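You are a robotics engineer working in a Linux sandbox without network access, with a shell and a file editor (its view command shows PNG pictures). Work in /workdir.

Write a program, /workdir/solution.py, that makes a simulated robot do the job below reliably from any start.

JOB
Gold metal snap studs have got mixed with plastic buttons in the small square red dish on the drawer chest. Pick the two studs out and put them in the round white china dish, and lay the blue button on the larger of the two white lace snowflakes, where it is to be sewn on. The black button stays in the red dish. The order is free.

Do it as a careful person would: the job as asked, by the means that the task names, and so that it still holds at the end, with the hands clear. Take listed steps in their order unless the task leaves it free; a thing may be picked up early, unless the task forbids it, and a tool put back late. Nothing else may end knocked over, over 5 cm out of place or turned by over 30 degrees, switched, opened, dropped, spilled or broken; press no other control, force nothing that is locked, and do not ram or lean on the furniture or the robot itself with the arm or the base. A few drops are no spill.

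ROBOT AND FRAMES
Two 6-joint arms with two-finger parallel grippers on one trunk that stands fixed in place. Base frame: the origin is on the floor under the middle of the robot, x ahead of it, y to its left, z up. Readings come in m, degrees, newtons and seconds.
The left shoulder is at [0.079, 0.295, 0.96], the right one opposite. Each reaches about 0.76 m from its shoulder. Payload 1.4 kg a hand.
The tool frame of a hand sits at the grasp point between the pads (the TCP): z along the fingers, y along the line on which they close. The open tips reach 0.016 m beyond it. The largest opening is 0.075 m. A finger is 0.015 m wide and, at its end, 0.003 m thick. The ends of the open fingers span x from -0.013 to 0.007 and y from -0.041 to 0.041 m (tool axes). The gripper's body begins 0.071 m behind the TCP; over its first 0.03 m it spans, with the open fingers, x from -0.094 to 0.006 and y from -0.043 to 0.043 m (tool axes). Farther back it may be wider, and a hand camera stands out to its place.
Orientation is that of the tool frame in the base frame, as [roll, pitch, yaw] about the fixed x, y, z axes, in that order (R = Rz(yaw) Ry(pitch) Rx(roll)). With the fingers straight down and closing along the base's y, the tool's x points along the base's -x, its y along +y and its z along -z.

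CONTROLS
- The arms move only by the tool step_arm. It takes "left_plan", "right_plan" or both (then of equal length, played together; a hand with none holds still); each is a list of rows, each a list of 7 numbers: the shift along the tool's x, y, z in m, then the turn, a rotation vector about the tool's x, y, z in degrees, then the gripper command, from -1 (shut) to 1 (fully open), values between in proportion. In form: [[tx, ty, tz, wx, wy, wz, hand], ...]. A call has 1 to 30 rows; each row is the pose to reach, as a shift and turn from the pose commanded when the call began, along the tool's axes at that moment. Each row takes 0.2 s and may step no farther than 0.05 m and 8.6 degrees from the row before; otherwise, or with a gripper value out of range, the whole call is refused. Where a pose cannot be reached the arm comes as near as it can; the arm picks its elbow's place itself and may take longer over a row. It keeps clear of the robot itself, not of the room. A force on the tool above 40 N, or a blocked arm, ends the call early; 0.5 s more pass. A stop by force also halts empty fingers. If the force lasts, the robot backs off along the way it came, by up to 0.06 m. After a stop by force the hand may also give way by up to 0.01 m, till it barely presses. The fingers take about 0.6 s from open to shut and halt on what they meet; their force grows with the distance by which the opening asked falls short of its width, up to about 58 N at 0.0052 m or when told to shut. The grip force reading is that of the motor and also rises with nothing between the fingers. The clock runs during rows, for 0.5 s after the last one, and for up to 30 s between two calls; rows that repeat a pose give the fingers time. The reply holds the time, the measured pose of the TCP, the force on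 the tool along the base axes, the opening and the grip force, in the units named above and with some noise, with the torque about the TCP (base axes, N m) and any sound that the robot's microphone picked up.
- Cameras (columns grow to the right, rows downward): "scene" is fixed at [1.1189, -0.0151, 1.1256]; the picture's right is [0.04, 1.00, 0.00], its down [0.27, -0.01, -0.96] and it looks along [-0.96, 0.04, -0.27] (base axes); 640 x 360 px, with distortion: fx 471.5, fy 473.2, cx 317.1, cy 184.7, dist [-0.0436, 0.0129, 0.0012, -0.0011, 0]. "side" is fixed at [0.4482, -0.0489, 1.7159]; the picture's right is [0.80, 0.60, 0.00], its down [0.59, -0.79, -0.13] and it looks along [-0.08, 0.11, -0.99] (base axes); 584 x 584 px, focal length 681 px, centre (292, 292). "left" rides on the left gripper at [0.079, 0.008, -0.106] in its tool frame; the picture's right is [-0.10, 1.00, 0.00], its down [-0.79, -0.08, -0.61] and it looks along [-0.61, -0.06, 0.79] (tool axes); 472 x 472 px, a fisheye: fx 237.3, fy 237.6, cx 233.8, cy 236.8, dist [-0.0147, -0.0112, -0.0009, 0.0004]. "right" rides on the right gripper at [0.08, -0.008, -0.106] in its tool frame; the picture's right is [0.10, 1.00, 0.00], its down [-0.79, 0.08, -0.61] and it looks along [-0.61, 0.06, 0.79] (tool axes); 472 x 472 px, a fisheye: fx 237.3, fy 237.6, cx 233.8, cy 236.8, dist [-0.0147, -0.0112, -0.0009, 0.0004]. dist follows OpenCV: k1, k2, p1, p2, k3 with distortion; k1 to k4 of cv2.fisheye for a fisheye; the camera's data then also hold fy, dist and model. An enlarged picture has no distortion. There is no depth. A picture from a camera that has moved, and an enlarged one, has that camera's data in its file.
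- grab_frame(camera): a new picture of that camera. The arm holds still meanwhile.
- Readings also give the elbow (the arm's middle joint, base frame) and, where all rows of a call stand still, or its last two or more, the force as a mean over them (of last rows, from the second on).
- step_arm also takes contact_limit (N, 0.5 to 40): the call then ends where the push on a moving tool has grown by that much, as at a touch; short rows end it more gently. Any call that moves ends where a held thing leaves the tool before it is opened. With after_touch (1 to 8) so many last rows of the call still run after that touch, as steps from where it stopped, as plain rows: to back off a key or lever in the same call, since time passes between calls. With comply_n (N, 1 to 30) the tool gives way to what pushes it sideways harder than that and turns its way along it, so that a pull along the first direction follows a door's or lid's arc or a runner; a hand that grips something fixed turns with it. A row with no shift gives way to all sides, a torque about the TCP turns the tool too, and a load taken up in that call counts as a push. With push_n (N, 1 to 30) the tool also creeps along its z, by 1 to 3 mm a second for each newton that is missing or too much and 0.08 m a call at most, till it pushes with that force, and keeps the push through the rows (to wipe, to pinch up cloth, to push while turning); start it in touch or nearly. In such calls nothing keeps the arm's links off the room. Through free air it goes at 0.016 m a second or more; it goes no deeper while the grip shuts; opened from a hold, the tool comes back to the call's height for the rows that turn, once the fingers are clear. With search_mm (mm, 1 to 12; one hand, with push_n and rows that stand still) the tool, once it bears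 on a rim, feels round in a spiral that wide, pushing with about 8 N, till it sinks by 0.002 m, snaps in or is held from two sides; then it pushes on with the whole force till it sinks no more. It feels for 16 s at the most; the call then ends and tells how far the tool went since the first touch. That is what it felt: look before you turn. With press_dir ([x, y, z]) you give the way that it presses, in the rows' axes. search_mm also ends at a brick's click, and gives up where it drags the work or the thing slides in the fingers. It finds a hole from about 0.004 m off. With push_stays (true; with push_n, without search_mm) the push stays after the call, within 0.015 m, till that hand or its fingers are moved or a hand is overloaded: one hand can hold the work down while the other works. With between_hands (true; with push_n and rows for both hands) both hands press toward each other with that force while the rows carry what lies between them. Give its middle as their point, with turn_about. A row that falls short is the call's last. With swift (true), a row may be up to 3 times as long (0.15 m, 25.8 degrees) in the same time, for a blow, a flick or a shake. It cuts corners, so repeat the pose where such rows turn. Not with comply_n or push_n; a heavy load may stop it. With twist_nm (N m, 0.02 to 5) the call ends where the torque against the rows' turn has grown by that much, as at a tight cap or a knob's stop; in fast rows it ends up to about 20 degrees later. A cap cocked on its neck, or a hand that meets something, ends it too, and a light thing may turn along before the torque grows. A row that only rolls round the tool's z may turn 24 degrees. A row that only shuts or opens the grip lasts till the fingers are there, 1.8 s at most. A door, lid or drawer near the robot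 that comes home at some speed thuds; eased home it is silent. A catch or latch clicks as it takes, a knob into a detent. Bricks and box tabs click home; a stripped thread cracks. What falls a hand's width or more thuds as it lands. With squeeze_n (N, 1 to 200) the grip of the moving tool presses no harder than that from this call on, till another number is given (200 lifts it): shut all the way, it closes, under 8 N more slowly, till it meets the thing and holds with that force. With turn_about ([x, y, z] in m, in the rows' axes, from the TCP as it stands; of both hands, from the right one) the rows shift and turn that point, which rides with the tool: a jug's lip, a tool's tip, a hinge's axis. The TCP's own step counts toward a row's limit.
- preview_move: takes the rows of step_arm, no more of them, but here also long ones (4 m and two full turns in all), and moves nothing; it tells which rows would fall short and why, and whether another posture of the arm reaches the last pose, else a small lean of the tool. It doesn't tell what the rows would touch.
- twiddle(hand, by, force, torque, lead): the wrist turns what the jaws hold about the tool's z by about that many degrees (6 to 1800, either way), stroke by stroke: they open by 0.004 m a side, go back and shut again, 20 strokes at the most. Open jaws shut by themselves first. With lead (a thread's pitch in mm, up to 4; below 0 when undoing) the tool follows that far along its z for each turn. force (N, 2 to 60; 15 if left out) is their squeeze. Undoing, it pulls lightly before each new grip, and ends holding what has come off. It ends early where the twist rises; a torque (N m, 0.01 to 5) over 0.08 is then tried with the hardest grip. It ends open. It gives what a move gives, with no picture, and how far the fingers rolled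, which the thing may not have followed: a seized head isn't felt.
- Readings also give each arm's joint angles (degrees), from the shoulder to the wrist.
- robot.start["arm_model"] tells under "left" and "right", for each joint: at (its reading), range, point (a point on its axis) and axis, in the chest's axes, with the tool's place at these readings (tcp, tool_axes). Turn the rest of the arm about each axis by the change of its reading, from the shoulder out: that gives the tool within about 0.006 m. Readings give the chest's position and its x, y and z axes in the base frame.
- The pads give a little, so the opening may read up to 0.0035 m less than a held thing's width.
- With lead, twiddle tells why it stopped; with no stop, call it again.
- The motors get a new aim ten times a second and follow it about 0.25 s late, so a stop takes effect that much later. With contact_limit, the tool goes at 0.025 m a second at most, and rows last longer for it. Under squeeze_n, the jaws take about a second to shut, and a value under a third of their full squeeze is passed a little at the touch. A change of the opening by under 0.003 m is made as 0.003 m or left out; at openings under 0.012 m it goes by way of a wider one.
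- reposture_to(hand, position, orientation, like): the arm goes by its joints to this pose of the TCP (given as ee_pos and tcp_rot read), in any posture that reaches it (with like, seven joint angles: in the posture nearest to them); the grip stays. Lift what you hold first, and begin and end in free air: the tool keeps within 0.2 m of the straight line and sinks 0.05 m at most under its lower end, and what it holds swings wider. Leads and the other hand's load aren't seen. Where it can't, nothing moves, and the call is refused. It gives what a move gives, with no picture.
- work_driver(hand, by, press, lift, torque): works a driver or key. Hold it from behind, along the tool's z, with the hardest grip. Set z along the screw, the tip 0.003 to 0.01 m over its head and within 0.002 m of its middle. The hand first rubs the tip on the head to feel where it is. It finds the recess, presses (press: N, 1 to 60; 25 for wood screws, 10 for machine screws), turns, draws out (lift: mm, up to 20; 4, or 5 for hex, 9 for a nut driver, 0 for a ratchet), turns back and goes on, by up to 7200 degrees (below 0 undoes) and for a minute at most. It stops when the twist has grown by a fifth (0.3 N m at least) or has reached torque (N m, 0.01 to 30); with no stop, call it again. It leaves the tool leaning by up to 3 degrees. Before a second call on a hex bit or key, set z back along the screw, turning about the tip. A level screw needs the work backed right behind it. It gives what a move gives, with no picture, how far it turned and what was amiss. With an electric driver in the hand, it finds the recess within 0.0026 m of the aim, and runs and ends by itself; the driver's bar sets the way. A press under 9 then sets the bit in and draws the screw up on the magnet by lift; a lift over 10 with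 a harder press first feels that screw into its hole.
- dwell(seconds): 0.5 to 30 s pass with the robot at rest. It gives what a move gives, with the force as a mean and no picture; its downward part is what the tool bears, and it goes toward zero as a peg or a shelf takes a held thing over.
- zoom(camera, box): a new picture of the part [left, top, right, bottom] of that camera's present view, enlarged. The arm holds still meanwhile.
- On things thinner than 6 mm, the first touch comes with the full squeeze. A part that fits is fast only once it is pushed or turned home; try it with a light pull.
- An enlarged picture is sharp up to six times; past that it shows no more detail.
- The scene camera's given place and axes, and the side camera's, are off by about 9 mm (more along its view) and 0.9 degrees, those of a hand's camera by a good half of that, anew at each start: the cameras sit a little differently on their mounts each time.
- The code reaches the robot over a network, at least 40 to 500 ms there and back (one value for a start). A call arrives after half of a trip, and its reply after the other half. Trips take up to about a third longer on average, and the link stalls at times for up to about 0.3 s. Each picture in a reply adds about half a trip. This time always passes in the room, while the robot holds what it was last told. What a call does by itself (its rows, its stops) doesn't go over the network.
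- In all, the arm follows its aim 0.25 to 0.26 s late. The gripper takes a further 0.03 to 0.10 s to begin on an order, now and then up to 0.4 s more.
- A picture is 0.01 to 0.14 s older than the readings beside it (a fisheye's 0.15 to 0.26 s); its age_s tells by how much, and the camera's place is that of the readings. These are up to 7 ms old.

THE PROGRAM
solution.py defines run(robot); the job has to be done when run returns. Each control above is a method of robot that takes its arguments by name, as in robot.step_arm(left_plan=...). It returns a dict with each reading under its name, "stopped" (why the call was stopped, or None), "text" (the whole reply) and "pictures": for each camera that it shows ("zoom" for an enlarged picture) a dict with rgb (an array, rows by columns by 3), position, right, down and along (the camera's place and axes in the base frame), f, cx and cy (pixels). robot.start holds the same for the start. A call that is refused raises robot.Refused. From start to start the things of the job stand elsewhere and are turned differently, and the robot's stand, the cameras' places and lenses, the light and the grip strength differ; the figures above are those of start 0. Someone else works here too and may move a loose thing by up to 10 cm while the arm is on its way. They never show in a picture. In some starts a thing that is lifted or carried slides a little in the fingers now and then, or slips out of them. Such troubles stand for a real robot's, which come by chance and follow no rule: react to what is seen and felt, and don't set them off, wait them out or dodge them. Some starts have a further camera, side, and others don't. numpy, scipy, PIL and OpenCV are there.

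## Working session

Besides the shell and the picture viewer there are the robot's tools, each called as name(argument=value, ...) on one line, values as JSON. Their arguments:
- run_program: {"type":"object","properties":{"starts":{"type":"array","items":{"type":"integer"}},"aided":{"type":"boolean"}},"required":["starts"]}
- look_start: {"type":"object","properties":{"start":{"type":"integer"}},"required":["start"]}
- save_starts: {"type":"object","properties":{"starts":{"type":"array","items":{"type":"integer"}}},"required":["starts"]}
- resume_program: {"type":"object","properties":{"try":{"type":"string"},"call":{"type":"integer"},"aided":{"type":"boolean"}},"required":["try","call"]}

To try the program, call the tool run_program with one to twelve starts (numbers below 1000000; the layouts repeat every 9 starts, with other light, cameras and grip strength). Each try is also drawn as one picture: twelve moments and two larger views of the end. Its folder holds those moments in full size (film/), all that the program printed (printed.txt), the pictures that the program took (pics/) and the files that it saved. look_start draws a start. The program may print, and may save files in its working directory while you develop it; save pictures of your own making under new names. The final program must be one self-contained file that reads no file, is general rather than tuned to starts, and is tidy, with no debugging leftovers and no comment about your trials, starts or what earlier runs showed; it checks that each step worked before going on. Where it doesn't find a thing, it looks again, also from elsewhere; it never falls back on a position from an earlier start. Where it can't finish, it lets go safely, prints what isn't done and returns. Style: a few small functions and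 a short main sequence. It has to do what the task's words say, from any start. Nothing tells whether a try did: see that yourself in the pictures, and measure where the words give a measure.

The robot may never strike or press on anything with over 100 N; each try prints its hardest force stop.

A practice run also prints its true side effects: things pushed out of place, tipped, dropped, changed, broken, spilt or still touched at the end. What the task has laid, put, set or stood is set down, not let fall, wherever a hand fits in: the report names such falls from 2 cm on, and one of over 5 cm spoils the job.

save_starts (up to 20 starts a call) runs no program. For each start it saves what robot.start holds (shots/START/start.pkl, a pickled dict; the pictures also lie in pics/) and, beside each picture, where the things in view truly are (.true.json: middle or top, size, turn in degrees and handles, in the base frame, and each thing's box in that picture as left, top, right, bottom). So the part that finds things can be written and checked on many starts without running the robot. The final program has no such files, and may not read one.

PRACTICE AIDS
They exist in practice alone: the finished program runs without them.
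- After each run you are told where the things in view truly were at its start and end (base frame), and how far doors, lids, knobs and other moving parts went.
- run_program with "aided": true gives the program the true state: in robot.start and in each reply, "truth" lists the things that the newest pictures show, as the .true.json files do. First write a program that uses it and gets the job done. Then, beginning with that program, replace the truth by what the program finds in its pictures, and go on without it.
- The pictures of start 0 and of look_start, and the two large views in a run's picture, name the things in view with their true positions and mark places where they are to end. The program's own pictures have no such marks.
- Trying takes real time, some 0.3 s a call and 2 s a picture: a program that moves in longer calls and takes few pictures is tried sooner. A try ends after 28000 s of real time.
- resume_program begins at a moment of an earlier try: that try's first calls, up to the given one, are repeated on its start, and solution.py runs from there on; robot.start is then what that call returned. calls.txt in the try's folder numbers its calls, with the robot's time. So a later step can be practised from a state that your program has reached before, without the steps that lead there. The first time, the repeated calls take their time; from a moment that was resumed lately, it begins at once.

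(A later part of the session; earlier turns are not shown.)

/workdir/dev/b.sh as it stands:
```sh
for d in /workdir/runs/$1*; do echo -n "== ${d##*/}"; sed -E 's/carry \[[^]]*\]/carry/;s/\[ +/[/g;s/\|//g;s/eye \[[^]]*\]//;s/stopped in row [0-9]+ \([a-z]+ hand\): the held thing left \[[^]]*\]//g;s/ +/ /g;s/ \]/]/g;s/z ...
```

run_program(starts=[20,21,22,25,28,36], aided=true)

```text
start 20: the program ran to its end; ended at 450 s after 435 calls; force stops 0; side effects: snap stud was let fall 3 cm into its place; picture: runs/018_start20/film.png
truly, at the start (base frame, m): snap stud middle [0.382, 0.028, 0.767], turned -90.0 degrees; bead dish middle [0.408, -0.201, 0.78], turned 67.0 degrees; snap stud middle [0.382, -0.008, 0.767], turned -90.0 degrees; button middle [0.418, -0.008, 0.767], turned -90.0 degrees; large lace snowflake middle [0.42, 0.191, 0.763], turned -78.0 degrees; button middle [0.418, 0.028, 0.766], turned -90.0 degrees; small lace snowflake middle [0.466, 0.095, 0.763], turned -85.0 degrees; stud dish middle [0.4, 0.01, 0.767], turned -90.0 degrees; christmas stocking middle [0.5, -0.061, 0.762], its own corners [[0.512, 0.169, 0.763], [0.381, -0.214, 0.763], [0.681, -0.004, 0.763], [0.593, 0.124, 0.764]], 100% lying open; top chest drawer middle [0.518, 0.03, 0.684], slid to 0.0 (shut 0.0, open 0.344); tumbler ruler middle [0.683, 0.151, 0.859], turned -62.0 degrees; quilted placemat middle [0.63, 0.127, 0.761], its own corners [[0.422, 0.275, 0.762], [0.564, -0.104, 0.762], [0.849, -0.018, 0.762], [0.694, 0.36, 0.762]], 100% lying open; wrought easel middle [0.697, 0.154, 0.887], turned -62.0 degrees
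truly, at the end (base frame, m): snap stud middle [0.404, -0.202, 0.771], turned -17.0 degrees; bead dish middle [0.408, -0.201, 0.78], turned 67.0 degrees; snap stud middle [0.397, -0.179, 0.772], turned 175.0 degrees; button middle [0.41, 0.188, 0.767], turned -71.0 degrees; large lace snowflake middle [0.42, 0.192, 0.763], turned -79.0 degrees; small lace snowflake middle [0.464, 0.096, 0.763], turned -82.0 degrees; lace house middle [0.524, -0.493, 0.813], turned -57.0 degrees; button middle [0.434, 0.029, 0.766], turned -91.0 degrees; stud dish middle [0.415, 0.015, 0.766], turned -92.0 degrees; table runner middle [0.443, -0.555, 0.746], its own corners [[-0.01, -0.377, 0.746], [-0.01, -0.74, 0.746], [0.896, -0.74, 0.746], [0.896, -0.362, 0.746]], 100% lying open; christmas stocking middle [0.5, -0.061, 0.763], its own corners [[0.512, 0.169, 0.763], [0.382, -0.215, 0.763], [0.681, -0.004, 0.763], [0.591, 0.123, 0.764]], 100% lying open; lace card middle [0.648, -0.464, 0.819], turned -90.0 degrees; lace bowl middle [0.63, -0.191, 0.778], turned -78.0 degrees; tumbler ruler middle [0.683, 0.151, 0.859], turned -62.0 degrees; quilted placemat middle [0.63, 0.127, 0.761], its own corners [[0.422, 0.275, 0.762], [0.564, -0.104, 0.762], [0.849, -0.018, 0.762], [0.694, 0.36, 0.762]], 100% lying open; wrought easel middle [0.697, 0.154, 0.887], turned -62.0 degrees
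truly, parts that move: top chest drawer slides from 0 (shut) to 344 (open) mm: 0 at the start, 0 to 0 on the way, 0 at the end; second chest drawer slides from 0 (shut) to 344 (open) mm: 0 at the start, 0 to 0 on the way, 0 at the end; third chest drawer slides from 0 (shut) to 344 (open) mm: 0 at the start, 0 to 0 on the way, 0 at the end; fourth chest drawer slides from 0 (shut) to 344 (open) mm: 0 at the start, 0 to 0 on the way, 0 at the end

start 21: the program ran to its end; ended at 443 s after 447 calls; force stops 1, the hardest at 40 N; side effects: none; picture: runs/018_start21/film.png
truly, at the start (base frame, m): snap stud middle [0.432, 0.028, 0.767], turned -90.0 degrees; bead dish middle [0.448, -0.206, 0.78], turned -4.0 degrees; snap stud middle [0.432, -0.008, 0.767], turned -90.0 degrees; button middle [0.468, -0.008, 0.767], turned -90.0 degrees; large lace snowflake middle [0.47, 0.191, 0.763], turned -78.0 degrees; stud dish middle [0.45, 0.01, 0.767], turned -90.0 degrees; button middle [0.468, 0.028, 0.766], turned -90.0 degrees; small lace snowflake middle [0.516, 0.095, 0.763], turned -85.0 degrees; christmas stocking middle [0.55, -0.06, 0.762], its own corners [[0.562, 0.169, 0.763], [0.434, -0.212, 0.761], [0.731, -0.004, 0.763], [0.643, 0.124, 0.764]], 100% lying open; top chest drawer middle [0.568, 0.03, 0.684], slid to 0.0 (shut 0.0, open 0.344); lace bowl middle [0.68, -0.191, 0.778], turned -78.0 degrees; quilted placemat middle [0.68, 0.127, 0.761], its own corners [[0.472, 0.275, 0.762], [0.614, -0.104, 0.762], [0.899, -0.018, 0.762], [0.744, 0.36, 0.762]], 100% lying open; tumbler ruler middle [0.733, 0.151, 0.859], turned -62.0 degrees
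truly, at the end (base frame, m): snap stud middle [0.445, -0.206, 0.771], turned -68.0 degrees; bead dish middle [0.449, -0.206, 0.78], turned -5.0 degrees; snap stud middle [0.459, -0.193, 0.771], turned -123.0 degrees; button middle [0.473, 0.192, 0.767], turned 85.0 degrees; large lace snowflake middle [0.47, 0.192, 0.763], turned -77.0 degrees; small lace snowflake middle [0.516, 0.095, 0.763], turned -84.0 degrees; lace house middle [0.574, -0.493, 0.813], turned -57.0 degrees; button middle [0.47, 0.032, 0.766], turned -90.0 degrees; stud dish middle [0.453, 0.016, 0.766], turned -92.0 degrees; table runner middle [0.493, -0.555, 0.746], its own corners [[0.04, -0.378, 0.746], [0.04, -0.74, 0.746], [0.946, -0.74, 0.746], [0.946, -0.362, 0.746]], 100% lying open; christmas stocking middle [0.55, -0.06, 0.762], its own corners [[0.562, 0.169, 0.763], [0.435, -0.211, 0.761], [0.731, -0.004, 0.763], [0.643, 0.124, 0.764]], 100% lying open; lace card middle [0.698, -0.464, 0.819], turned -90.0 degrees; lace bowl middle [0.68, -0.191, 0.778], turned -78.0 degrees
truly, parts that move: top chest drawer slides from 0 (shut) to 344 (open) mm: 0 at the start, 0 to 0 on the way, 0 at the end; second chest drawer slides from 0 (shut) to 344 (open) mm: 0 at the start, 0 to 0 on the way, 0 at the end; third chest drawer slides from 0 (shut) to 344 (open) mm: 0 at the start, 0 to 0 on the way, 0 at the end; fourth chest drawer slides from 0 (shut) to 344 (open) mm: -0 at the start, -0 to -0 on the way, -0 at the end

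start 22: the program ran to its end; ended at 343 s after 295 calls; force stops 0; side effects: none; picture: runs/018_start22/film.png
truly, at the start (base frame, m): snap stud middle [0.432, -0.022, 0.767], turned -90.0 degrees; bead dish middle [0.473, -0.259, 0.78], turned -176.0 degrees; snap stud middle [0.432, -0.058, 0.767], turned -90.0 degrees; button middle [0.468, -0.058, 0.767], turned -90.0 degrees; large lace snowflake middle [0.47, 0.141, 0.763], turned -78.0 degrees; button middle [0.468, -0.022, 0.766], turned -90.0 degrees; stud dish middle [0.45, -0.04, 0.767], turned -90.0 degrees; small lace snowflake middle [0.516, 0.045, 0.763], turned -85.0 degrees; christmas stocking middle [0.55, -0.111, 0.762], its own corners [[0.562, 0.119, 0.763], [0.431, -0.266, 0.762], [0.731, -0.054, 0.763], [0.643, 0.074, 0.764]], 100% lying open; lace bowl middle [0.68, -0.241, 0.778], turned -78.0 degrees; top chest drawer middle [0.568, -0.02, 0.684], slid to 0.0 (shut 0.0, open 0.344); tumbler ruler middle [0.733, 0.101, 0.859], turned -62.0 degrees; quilted placemat middle [0.68, 0.077, 0.761], its own corners [[0.472, 0.225, 0.762], [0.614, -0.154, 0.762], [0.899, -0.068, 0.762], [0.744, 0.31, 0.762]], 100% lying open
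truly, at the end (base frame, m): snap stud middle [0.481, -0.245, 0.771], turned -72.0 degrees; bead dish middle [0.474, -0.258, 0.78], turned -178.0 degrees; snap stud middle [0.465, -0.26, 0.771], turned -141.0 degrees; button middle [0.47, 0.141, 0.767], turned -21.0 degrees; large lace snowflake middle [0.469, 0.141, 0.763], turned -77.0 degrees; stud dish middle [0.457, -0.036, 0.766], turned -92.0 degrees; christmas stocking middle [0.55, -0.11, 0.762], its own corners [[0.562, 0.119, 0.763], [0.431, -0.265, 0.763], [0.731, -0.054, 0.763], [0.643, 0.074, 0.764]], 100% lying open; button middle [0.473, -0.02, 0.766], turned -91.0 degrees; small lace snowflake middle [0.516, 0.045, 0.763], turned -85.0 degrees; lace house middle [0.574, -0.543, 0.813], turned -57.0 degrees; lace bowl middle [0.68, -0.241, 0.778], turned -78.0 degrees; table runner middle [0.493, -0.605, 0.746], its own corners [[0.04, -0.428, 0.746], [0.04, -0.79, 0.746], [0.946, -0.79, 0.746], [0.946, -0.412, 0.746]], 100% lying open
truly, parts that move: top chest drawer slides from 0 (shut) to 344 (open) mm: 0 at the start, 0 to 0 on the way, 0 at the end; second chest drawer slides from 0 (shut) to 344 (open) mm: 0 at the start, 0 to 0 on the way, 0 at the end; third chest drawer slides from 0 (shut) to 344 (open) mm: 0 at the start, 0 to 0 on the way, 0 at the end; fourth chest drawer slides from 0 (shut) to 344 (open) mm: 0 at the start, 0 to 0 on the way, 0 at the end

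start 25: the program ran to its end; ended at 388 s after 322 calls; force stops 0; side effects: none; picture: runs/018_start25/film.png
truly, at the start (base frame, m): snap stud middle [0.382, -0.022, 0.767], turned -90.0 degrees; bead dish middle [0.412, -0.277, 0.779], turned 5.0 degrees; snap stud middle [0.382, -0.058, 0.767], turned -90.0 degrees; button middle [0.418, -0.058, 0.767], turned -90.0 degrees; large lace snowflake middle [0.42, 0.141, 0.763], turned -78.0 degrees; small lace snowflake middle [0.466, 0.045, 0.763], turned -85.0 degrees; button middle [0.418, -0.022, 0.766], turned -90.0 degrees; stud dish middle [0.4, -0.04, 0.767], turned -90.0 degrees; christmas stocking middle [0.5, -0.111, 0.762], its own corners [[0.512, 0.119, 0.763], [0.382, -0.266, 0.761], [0.681, -0.054, 0.763], [0.593, 0.074, 0.764]], 100% lying open; lace bowl middle [0.63, -0.241, 0.778], turned -78.0 degrees; tumbler ruler middle [0.683, 0.101, 0.859], turned -62.0 degrees; top chest drawer middle [0.518, -0.02, 0.684], slid to 0.0 (shut 0.0, open 0.344); quilted placemat middle [0.63, 0.077, 0.761], its own corners [[0.422, 0.225, 0.762], [0.564, -0.154, 0.762], [0.849, -0.068, 0.762], [0.694, 0.31, 0.762]], 100% lying open; wrought easel middle [0.697, 0.104, 0.887], turned -62.0 degrees; lace house middle [0.524, -0.543, 0.813], turned -57.0 degrees; lace card middle [0.648, -0.514, 0.819], turned -90.0 degrees
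truly, at the end (base frame, m): snap stud middle [0.403, -0.29, 0.77], turned -167.0 degrees; bead dish middle [0.412, -0.277, 0.779], turned 5.0 degrees; snap stud middle [0.388, -0.277, 0.77], turned -42.0 degrees; button middle [0.422, 0.141, 0.767], turned -77.0 degrees; large lace snowflake middle [0.42, 0.141, 0.763], turned -78.0 degrees; christmas stocking middle [0.5, -0.111, 0.762], its own corners [[0.512, 0.119, 0.763], [0.382, -0.266, 0.761], [0.681, -0.054, 0.763], [0.593, 0.074, 0.764]], 100% lying open; stud dish middle [0.406, -0.034, 0.767], turned -91.0 degrees; small lace snowflake middle [0.466, 0.046, 0.763], turned -85.0 degrees; button middle [0.422, -0.018, 0.766], turned -90.0 degrees; lace house middle [0.524, -0.543, 0.813], turned -57.0 degrees; lace bowl middle [0.63, -0.241, 0.778], turned -78.0 degrees; table runner middle [0.443, -0.605, 0.746], its own corners [[-0.01, -0.427, 0.746], [-0.01, -0.79, 0.746], [0.896, -0.79, 0.746], [0.896, -0.412, 0.746]], 100% lying open; lace card middle [0.648, -0.514, 0.819], turned -90.0 degrees; tumbler ruler middle [0.683, 0.101, 0.859], turned -62.0 degrees; quilted placemat middle [0.63, 0.077, 0.761], its own corners [[0.422, 0.225, 0.762], [0.564, -0.154, 0.762], [0.849, -0.068, 0.762], [0.694, 0.31, 0.762]], 100% lying open
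truly, parts that move: top chest drawer slides from 0 (shut) to 344 (open) mm: 0 at the start, 0 to 0 on the way, 0 at the end; second chest drawer slides from 0 (shut) to 344 (open) mm: 0 at the start, 0 to 0 on the way, 0 at the end; third chest drawer slides from 0 (shut) to 344 (open) mm: 0 at the start, 0 to 0 on the way, 0 at the end

start 28: the program ran to its end; ended at 525 s after 429 calls; force stops 1, the hardest at 40 N; side effects: none; picture: runs/018_start28/film.png
truly, at the start (base frame, m): snap stud middle [0.432, 0.028, 0.767], turned -90.0 degrees; bead dish middle [0.46, -0.198, 0.78], turned 158.0 degrees; snap stud middle [0.432, -0.008, 0.767], turned -90.0 degrees; button middle [0.468, -0.008, 0.767], turned -90.0 degrees; large lace snowflake middle [0.47, 0.191, 0.763], turned -78.0 degrees; stud dish middle [0.45, 0.01, 0.767], turned -90.0 degrees; button middle [0.468, 0.028, 0.766], turned -90.0 degrees; small lace snowflake middle [0.516, 0.095, 0.763], turned -85.0 degrees; christmas stocking middle [0.55, -0.061, 0.762], its own corners [[0.562, 0.169, 0.763], [0.431, -0.216, 0.762], [0.731, -0.004, 0.763], [0.643, 0.124, 0.764]], 100% lying open; top chest drawer middle [0.568, 0.03, 0.684], slid to 0.0 (shut 0.0, open 0.344); lace bowl middle [0.68, -0.191, 0.778], turned -78.0 degrees
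truly, at the end (base frame, m): snap stud middle [0.466, -0.044, 0.764], turned -110.0 degrees; bead dish middle [0.46, -0.198, 0.78], turned 158.0 degrees; snap stud middle [0.456, -0.199, 0.771], turned -125.0 degrees; button middle [0.47, 0.192, 0.767], turned -78.0 degrees; large lace snowflake middle [0.47, 0.193, 0.763], turned -79.0 degrees; small lace snowflake middle [0.516, 0.095, 0.763], turned -84.0 degrees; lace house middle [0.574, -0.493, 0.813], turned -57.0 degrees; button middle [0.473, 0.031, 0.766], turned -89.0 degrees; stud dish middle [0.457, 0.014, 0.767], turned -90.0 degrees; table runner middle [0.493, -0.555, 0.746], its own corners [[0.04, -0.378, 0.746], [0.04, -0.74, 0.746], [0.946, -0.74, 0.746], [0.946, -0.362, 0.746]], 100% lying open; christmas stocking middle [0.55, -0.061, 0.762], its own corners [[0.562, 0.169, 0.763], [0.431, -0.216, 0.762], [0.731, -0.004, 0.763], [0.643, 0.124, 0.764]], 100% lying open; lace card middle [0.698, -0.464, 0.819], turned -90.0 degrees; lace bowl middle [0.68, -0.191, 0.778], turned -78.0 degrees
truly, parts that move: top chest drawer slides from 0 (shut) to 344 (open) mm: 0 at the start, 0 to 0 on the way, 0 at the end; second chest drawer slides from 0 (shut) to 344 (open) mm: 0 at the start, 0 to 0 on the way, 0 at the end; third chest drawer slides from 0 (shut) to 344 (open) mm: 0 at the start, 0 to 0 on the way, 0 at the end; fourth chest drawer slides from 0 (shut) to 344 (open) mm: -0 at the start, -0 to -0 on the way, -0 at the end
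Not done: a stud is not to be seen at the white dish.

start 36: the program ran to its end; ended at 307 s after 252 calls; force stops 0; side effects: snap stud was let fall 4 cm into its place; picture: runs/018_start36/film.png
truly, at the start (base frame, m): snap stud middle [0.432, 0.078, 0.766], turned -90.0 degrees; bead dish middle [0.447, -0.167, 0.78], turned -96.0 degrees; snap stud middle [0.432, 0.042, 0.767], turned -90.0 degrees; button middle [0.468, 0.042, 0.766], turned -90.0 degrees; large lace snowflake middle [0.47, 0.241, 0.763], turned -78.0 degrees; stud dish middle [0.45, 0.06, 0.766], turned -90.0 degrees; button middle [0.468, 0.078, 0.766], turned -90.0 degrees; small lace snowflake middle [0.516, 0.146, 0.763], turned -85.0 degrees; christmas stocking middle [0.55, -0.01, 0.762], its own corners [[0.562, 0.219, 0.763], [0.433, -0.162, 0.761], [0.731, 0.046, 0.763], [0.643, 0.174, 0.764]], 100% lying open; top chest drawer middle [0.568, 0.08, 0.684], slid to 0.0 (shut 0.0, open 0.344)
truly, at the end (base frame, m): snap stud middle [0.446, -0.187, 0.771], turned -97.0 degrees; bead dish middle [0.446, -0.159, 0.78], turned -97.0 degrees; snap stud middle [0.446, -0.158, 0.77], turned -116.0 degrees; button middle [0.474, 0.24, 0.767], turned -77.0 degrees; large lace snowflake middle [0.47, 0.241, 0.763], turned -78.0 degrees; small lace snowflake middle [0.516, 0.146, 0.763], turned -85.0 degrees; lace house middle [0.574, -0.443, 0.813], turned -57.0 degrees; button middle [0.474, 0.076, 0.766], turned -93.0 degrees; stud dish middle [0.458, 0.06, 0.766], turned -94.0 degrees; table runner middle [0.493, -0.505, 0.746], its own corners [[0.04, -0.328, 0.746], [0.04, -0.69, 0.746], [0.946, -0.69, 0.746], [0.946, -0.312, 0.746]], 100%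 lying open; lace card middle [0.698, -0.414, 0.819], turned -90.0 degrees; christmas stocking middle [0.549, -0.008, 0.763], its own corners [[0.562, 0.22, 0.763], [0.433, -0.153, 0.761], [0.73, 0.047, 0.763], [0.638, 0.173, 0.766]], 100% lying open; tumbler ruler middle [0.733, 0.201, 0.859], turned -62.0 degrees; top chest drawer middle [0.568, 0.08, 0.684], slid to 0.0 (shut 0.0, open 0.344); quilted placemat middle [0.68, 0.177, 0.761], its own corners [[0.472, 0.325, 0.762], [0.614, -0.054, 0.762], [0.899, 0.032, 0.762], [0.744, 0.41, 0.762]], 100% lying open; lace bowl middle [0.68, -0.141, 0.778], turned -78.0 degrees
truly, parts that move: top chest drawer slides from 0 (shut) to 344 (open) mm: 0 at the start, 0 to 0 on the way, 0 at the end; second chest drawer slides from 0 (shut) to 344 (open) mm: 0 at the start, 0 to 0 on the way, 0 at the end; third chest drawer slides from 0 (shut) to 344 (open) mm: 0 at the start, 0 to 0 on the way, 0 at the end; fourth chest drawer slides from 0 (shut) to 344 (open) mm: -0 at the start, -0 to -0 on the way, -0 at the end
```

```bash
cd /workdir; sh dev/b.sh 018 | sed -E 's/rel z/down/g'
```

```text
== 018_start20
 right table 757 sag [-2.1 2.6 5.] n=0 
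 t29 loose [371.3 31.6 763.2] r0.1 yaw-50 lean2 b3 op23 z65.8 z65.8 shut g11.7 rel [1.1 1.4 0.7] g7.9 DROP 0.24 n=0 
 t87 loose [369.6 -2.1 765.6] r0.4 yaw20 lean4 b1 op20 z63.6 shut g11.8 rel [1.4 2. 0.7] g12.2 STOP 122.9 carry LOST 122.9 carry carry None g0.0 n=0 
 t135 loose [376.7 -27.7 760.6] r0.2 yaw-110 lean2 b2 op23 z62.6 ease [0.3 0.2 1.1] shut g3.6 rel [0.2 -0.1 2.] g3.6 DROP 0.44 n=1 
 t180 loose [371.3 -101.5 760.6] UP r0.0 yaw30 lean2 b5 op23 z60.0 ease [-0.6 -1.6 1.1] shut g11.8 rel [0.1 -0.6 3.5] g11.7 carry g11.7 down67.1 F1.3 n=2 
 left table 756 sag [5.2 1.2 -4.5] n=0 
 t251 loose [417.9 1.9 765.3] r0.2 yaw-50 lean2 b8 op29 z68.3 shut g0.0 rel [3. -1.5 2.] g29.0 carry None g29.0 n=0 
 t285 loose [424.1 1.4 765.3] r0.4 yaw-50 lean18 b3 op28 z59.7 z59.7 shut g20.8 rel [0.8 2.4 2.] g20.8 DROP 0.58 n=0 
 t347 loose [443.9 113.7 757.1] r0.0 yaw30 lean2 b5 op31 z61.6 z62.7 ease [1.6 -0.9 1.2] shut g20.6 rel [2.8 1.2 2.] g20.6 STOP 391.2 carry stopped in row 4 (left hand): the held thing left [430. 158. 782.1] LOST 391.2 carry carry None g0.0 n=0 
 t404 loose [427.6 150.1 757.1] r0.0 yaw-30 lean2 b5 op31 z59.2 ease [1.1 0.5 2.] shut g20.6 rel [0.4 -0.6 2.] g20.6 carry g20.6 down62.2 F4.3 n=1 n=1
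== 018_start21
 right table 758 sag [-0.8 0.8 1.4] n=0 
 t26 loose [431. -4.5 763.] r0.2 yaw0 lean4 b1 op22 z64.2 shut g11.5 rel [-0.4 -0.4 0.7] g11.5 DROP 0.06 n=0 
 t61 loose [430.5 33.8 764.5] r0.1 yaw-50 lean2 b3 op23 z65.2 shut g11.8 rel [1.1 -0.2 0.7] g11.8 carry g11.8 down67.8 F0.7 n=1 
 t112 loose [432. -13.5 765.] r19.6 yaw50 lean2 b-0 op19 z63.9 z64.0 shut g11.8 rel None g11.5 DROP 0.13 n=1 
 t169 loose [425.9 -60.7 760.9] r0.0 yaw30 lean2 b5 op23 z61.0 ease [-0.6 0.2 1.7] shut g0.0 rel [3.4 0.5 2.] g23.0 carry None g23.0 n=1 
 t209 loose [431.4 -57.8 760.9] r0.0 yaw-30 lean2 b5 op23 z61.4 ease [0.8 -0.3 0.8] STOP 226.0 pick stopped in row 1 (right hand): the force on the to [422.6 -61.7 763.8] shut g8.5 LOST 227.4 rise [421.5 -63.4 775.6] rel [6. -0.1 2.] g0.0 carry None g0.0 n=1 
 t239 loose [430.3 -59.1 760.9] r0.0 yaw0 lean2 b5 op23 z61.2 ease [4.3 -0.3 0.8] shut g8.5 rel [6. -0.3 2.] g8.5 carry g8.5 STOP 277.1 lower LOST 277.1 lower [453. -199.5 771.9] n=2 
 left table 761 sag [1.5 -4. -1.5] n=0 
 t308 loose [485.2 -0.4 765.8] r0.2 yaw-60 lean13 b4 op29 z63.0 shut g20.8 rel [4.6 1.7 2.] g20.8 DROP 0.35 n=0 
 t349 loose [485.7 90.1 760.5] r0.0 yaw0 lean2 b5 op31 z61.8 ease [0.5 -0.5 1.] shut g0.0 rel [5. 0.8 2.] g31.0 carry None g31.0 n=0 
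 t392 loose [485.6 86.9 760.5] r0.0 yaw30 lean2 b5 op31 z61.7 ease [0.7 0.4 1.2] shut g20.8 rel [5.7 0.4 2.] g20.8 SHIFT [-23.5 80.8 0.] carry g20.8 down65.0 F1.2 n=1 n=1
== 018_start22
 right table 758 sag [-0.7 1.2 1.9] n=0 
 t28 loose [428.6 -19.3 762.2] r0.1 yaw-40 lean2 b3 op22 z64.5 shut g11.6 rel [1.2 0.9 0.7] g7.8 DROP 0.24 n=0 
 t65 loose [428.4 -52.6 764.4] r0.3 yaw20 lean4 b1 op20 z63.8 shut g11.6 rel [0.5 -0.6 0.7] g11.6 carry g11.6 down68.0 F1.2 n=1 
 t122 loose [450.2 -103.5 760.8] r0.0 yaw0 lean2 b5 op23 z61.4 ease [0. -0.2 0.7] shut g8.1 rel [4.3 -0.5 2.] g8.1 DROP 0.04 n=1 
 t167 loose [450.6 -107.2 760.8] r0.0 yaw30 lean2 b5 op23 z61.8 ease [-0.3 -0.7 0.8] shut g8.4 rel [4.3 -0.5 2.] g8.4 carry g8.4 down69.4 F0.6 n=2 
 left table 762 sag [-0.1 -1.3 0.3] n=0 
 t245 loose [474.4 -61.2 767.4] r0.3 yaw-50 lean24 b3 op29 z66.4 shut g20.6 rel [3.1 1. 2.] g20.6 DROP 0.09 n=0 
 t284 loose [472.4 -47.7 766.1] r0.1 yaw-50 lean18 b3 op31 z65.5 shut g20.6 rel [1.9 -1.4 2.] g20.6 carry g20.6 down66.4 F2.2 n=1 n=1
== 018_start25
 right table 753 sag [-0.2 4. -0.] n=0 
 t32 loose [371.1 -52.9 764.9] r0.2 yaw0 lean4 b1 op22 z64.6 shut g11.5 rel [0.5 0.2 0.7] g11.6 DROP 0.10 n=0 
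 t73 loose [369.1 -33.4 764.9] r0.5 yaw-90 lean4 b1 op20 z67.3 z67.3 shut g11.7 rel [0.4 -1.1 0.7] g11.7 carry g11.7 down69.6 F0.2 n=1 
 t150 loose [372.6 -17.2 767.4] r0.1 yaw-40 lean2 b3 op23 z66.0 shut g11.6 rel [1. -1. 0.7] g11.6 DROP 0.13 n=1 
 t195 loose [371.9 -48.4 765.9] r0.2 yaw50 lean2 b3 op22 z66.1 shut g11.8 rel [4. 0.1 0.7] g11.8 carry g11.8 down66.9 F1.8 n=2 
 left table 761 sag [1.1 0.2 -0.3] n=0 
 t280 loose [423.5 -58.2 766.] r0.1 yaw-50 lean8 b5 op30 z63.7 shut g20.7 rel [3.7 -0.4 2.] g20.7 DROP 0.44 n=0 
 t331 loose [430.8 26.2 760.8] r0.0 yaw0 lean2 b6 op31 z61.5 ease [0.1 0.1 0.9] shut g20.7 rel [4.7 -0.6 2.] g20.7 carry g20.7 down65.7 F1.5 n=1 n=1
== 018_start28
 right table 760 sag [-1.1 2.2 0.5] n=0 
 t30 loose [426.8 28.1 764.4] r0.1 yaw-40 lean2 b3 op23 z66.5 shut g11.5 rel [1. 0.2 0.7] g11.5 DROP 0.57 n=0 
 t69 loose [427. -4.1 766.1] r0.2 yaw10 lean4 b1 op20 z64.5 shut g11.8 rel [0.7 -0.6 0.7] g11.8 SHIFT [42.7 58.9 0.] carry g11.8 down67.8 F0.9 n=1 
 t129 loose [447.7 -96.7 761.4] r0.0 yaw0 lean2 b5 op23 z60.9 ease [0.3 -0.4 1.3] shut g3.7 rel [3.3 -0.4 2.] g3.7 DROP 0.46 n=1 
 t174 loose [459.5 -45.6 761.4] r0.0 yaw30 lean2 b6 op23 z61.6 ease [0.4 -0.7 1.2] STOP 199.8 pick stopped in row 1 (right hand): the force on the to [459.1 -50.4 767.6] shut g0.7 rel [4.6 0.5 2.] g22.6 carry None g22.6 n=1 
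 t232 loose None carry None g74.7 n=1 
 t257 loose None carry None g74.7 n=1 
 t282 loose None carry None g74.7 n=1 
 t309 loose None carry None g74.7 n=1 
 t334 loose None carry None g74.7 n=1 
 t359 loose None carry None g74.7 n=1 
 t386 loose None carry None g74.7 n=1 
 left table 761 sag [0.3 -1.9 -0.5] n=0 
 t417 loose [477.8 -8.3 767.8] r0.2 yaw-60 lean8 b3 op29 z64.3 shut g20.7 rel [5.8 1.3 2.] g20.7 DROP 0.50 n=0 
 t467 loose [481.4 88.3 761.3] r0.0 yaw0 lean2 b5 op31 z61.8 ease [-0.2 0.4 0.8] shut g21.1 rel [1.3 0.5 2.] g21.1 SHIFT [2.3 59.4 0.] carry g21.1 down66.3 F-0.1 n=1 n=1
== 018_start36
 right table 754 sag [1.7 3.9 -0.5] n=0 
 t31 loose [415.5 91.2 766.7] r0.2 yaw-90 lean4 b2 op22 z66.8 shut g11.7 rel [2.2 -0.1 0.7] g11.7 DROP 0.57 n=0 
 t73 loose [417.7 57.9 766.9] r0.3 yaw0 lean8 b1 op20 z64.5 shut g11.7 rel [1.9 0.3 0.7] g11.7 SHIFT [42.7 58.9 0.] carry g11.7 down67.6 F1.9 n=1 
 t134 loose [435. -44.3 761.5] r0.0 yaw0 lean2 b5 op23 z60.7 ease [1.7 -0.5 1.3] shut g8.2 rel [3.7 0.6 2.] g8.3 DROP 0.46 n=2 
 left table 766 sag [-0.6 1.6 1.5] n=0 
 t202 loose [466.7 40.5 764.7] r0.1 yaw-60 lean2 b6 op30 z67.2 shut g20.7 rel [3.5 -0.9 2.] g20.7 DROP 0.50 n=0 
 t251 loose [463.5 137.5 763.7] r0.0 yaw0 lean2 b5 op31 z60.0 ease [0.8 0.8 0.8] shut g21.1 rel [9.3 0.2 2.] g21.1 SHIFT [2.3 59.4 0.] carry g21.1 down66.4 F1.2 n=1 n=1
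```

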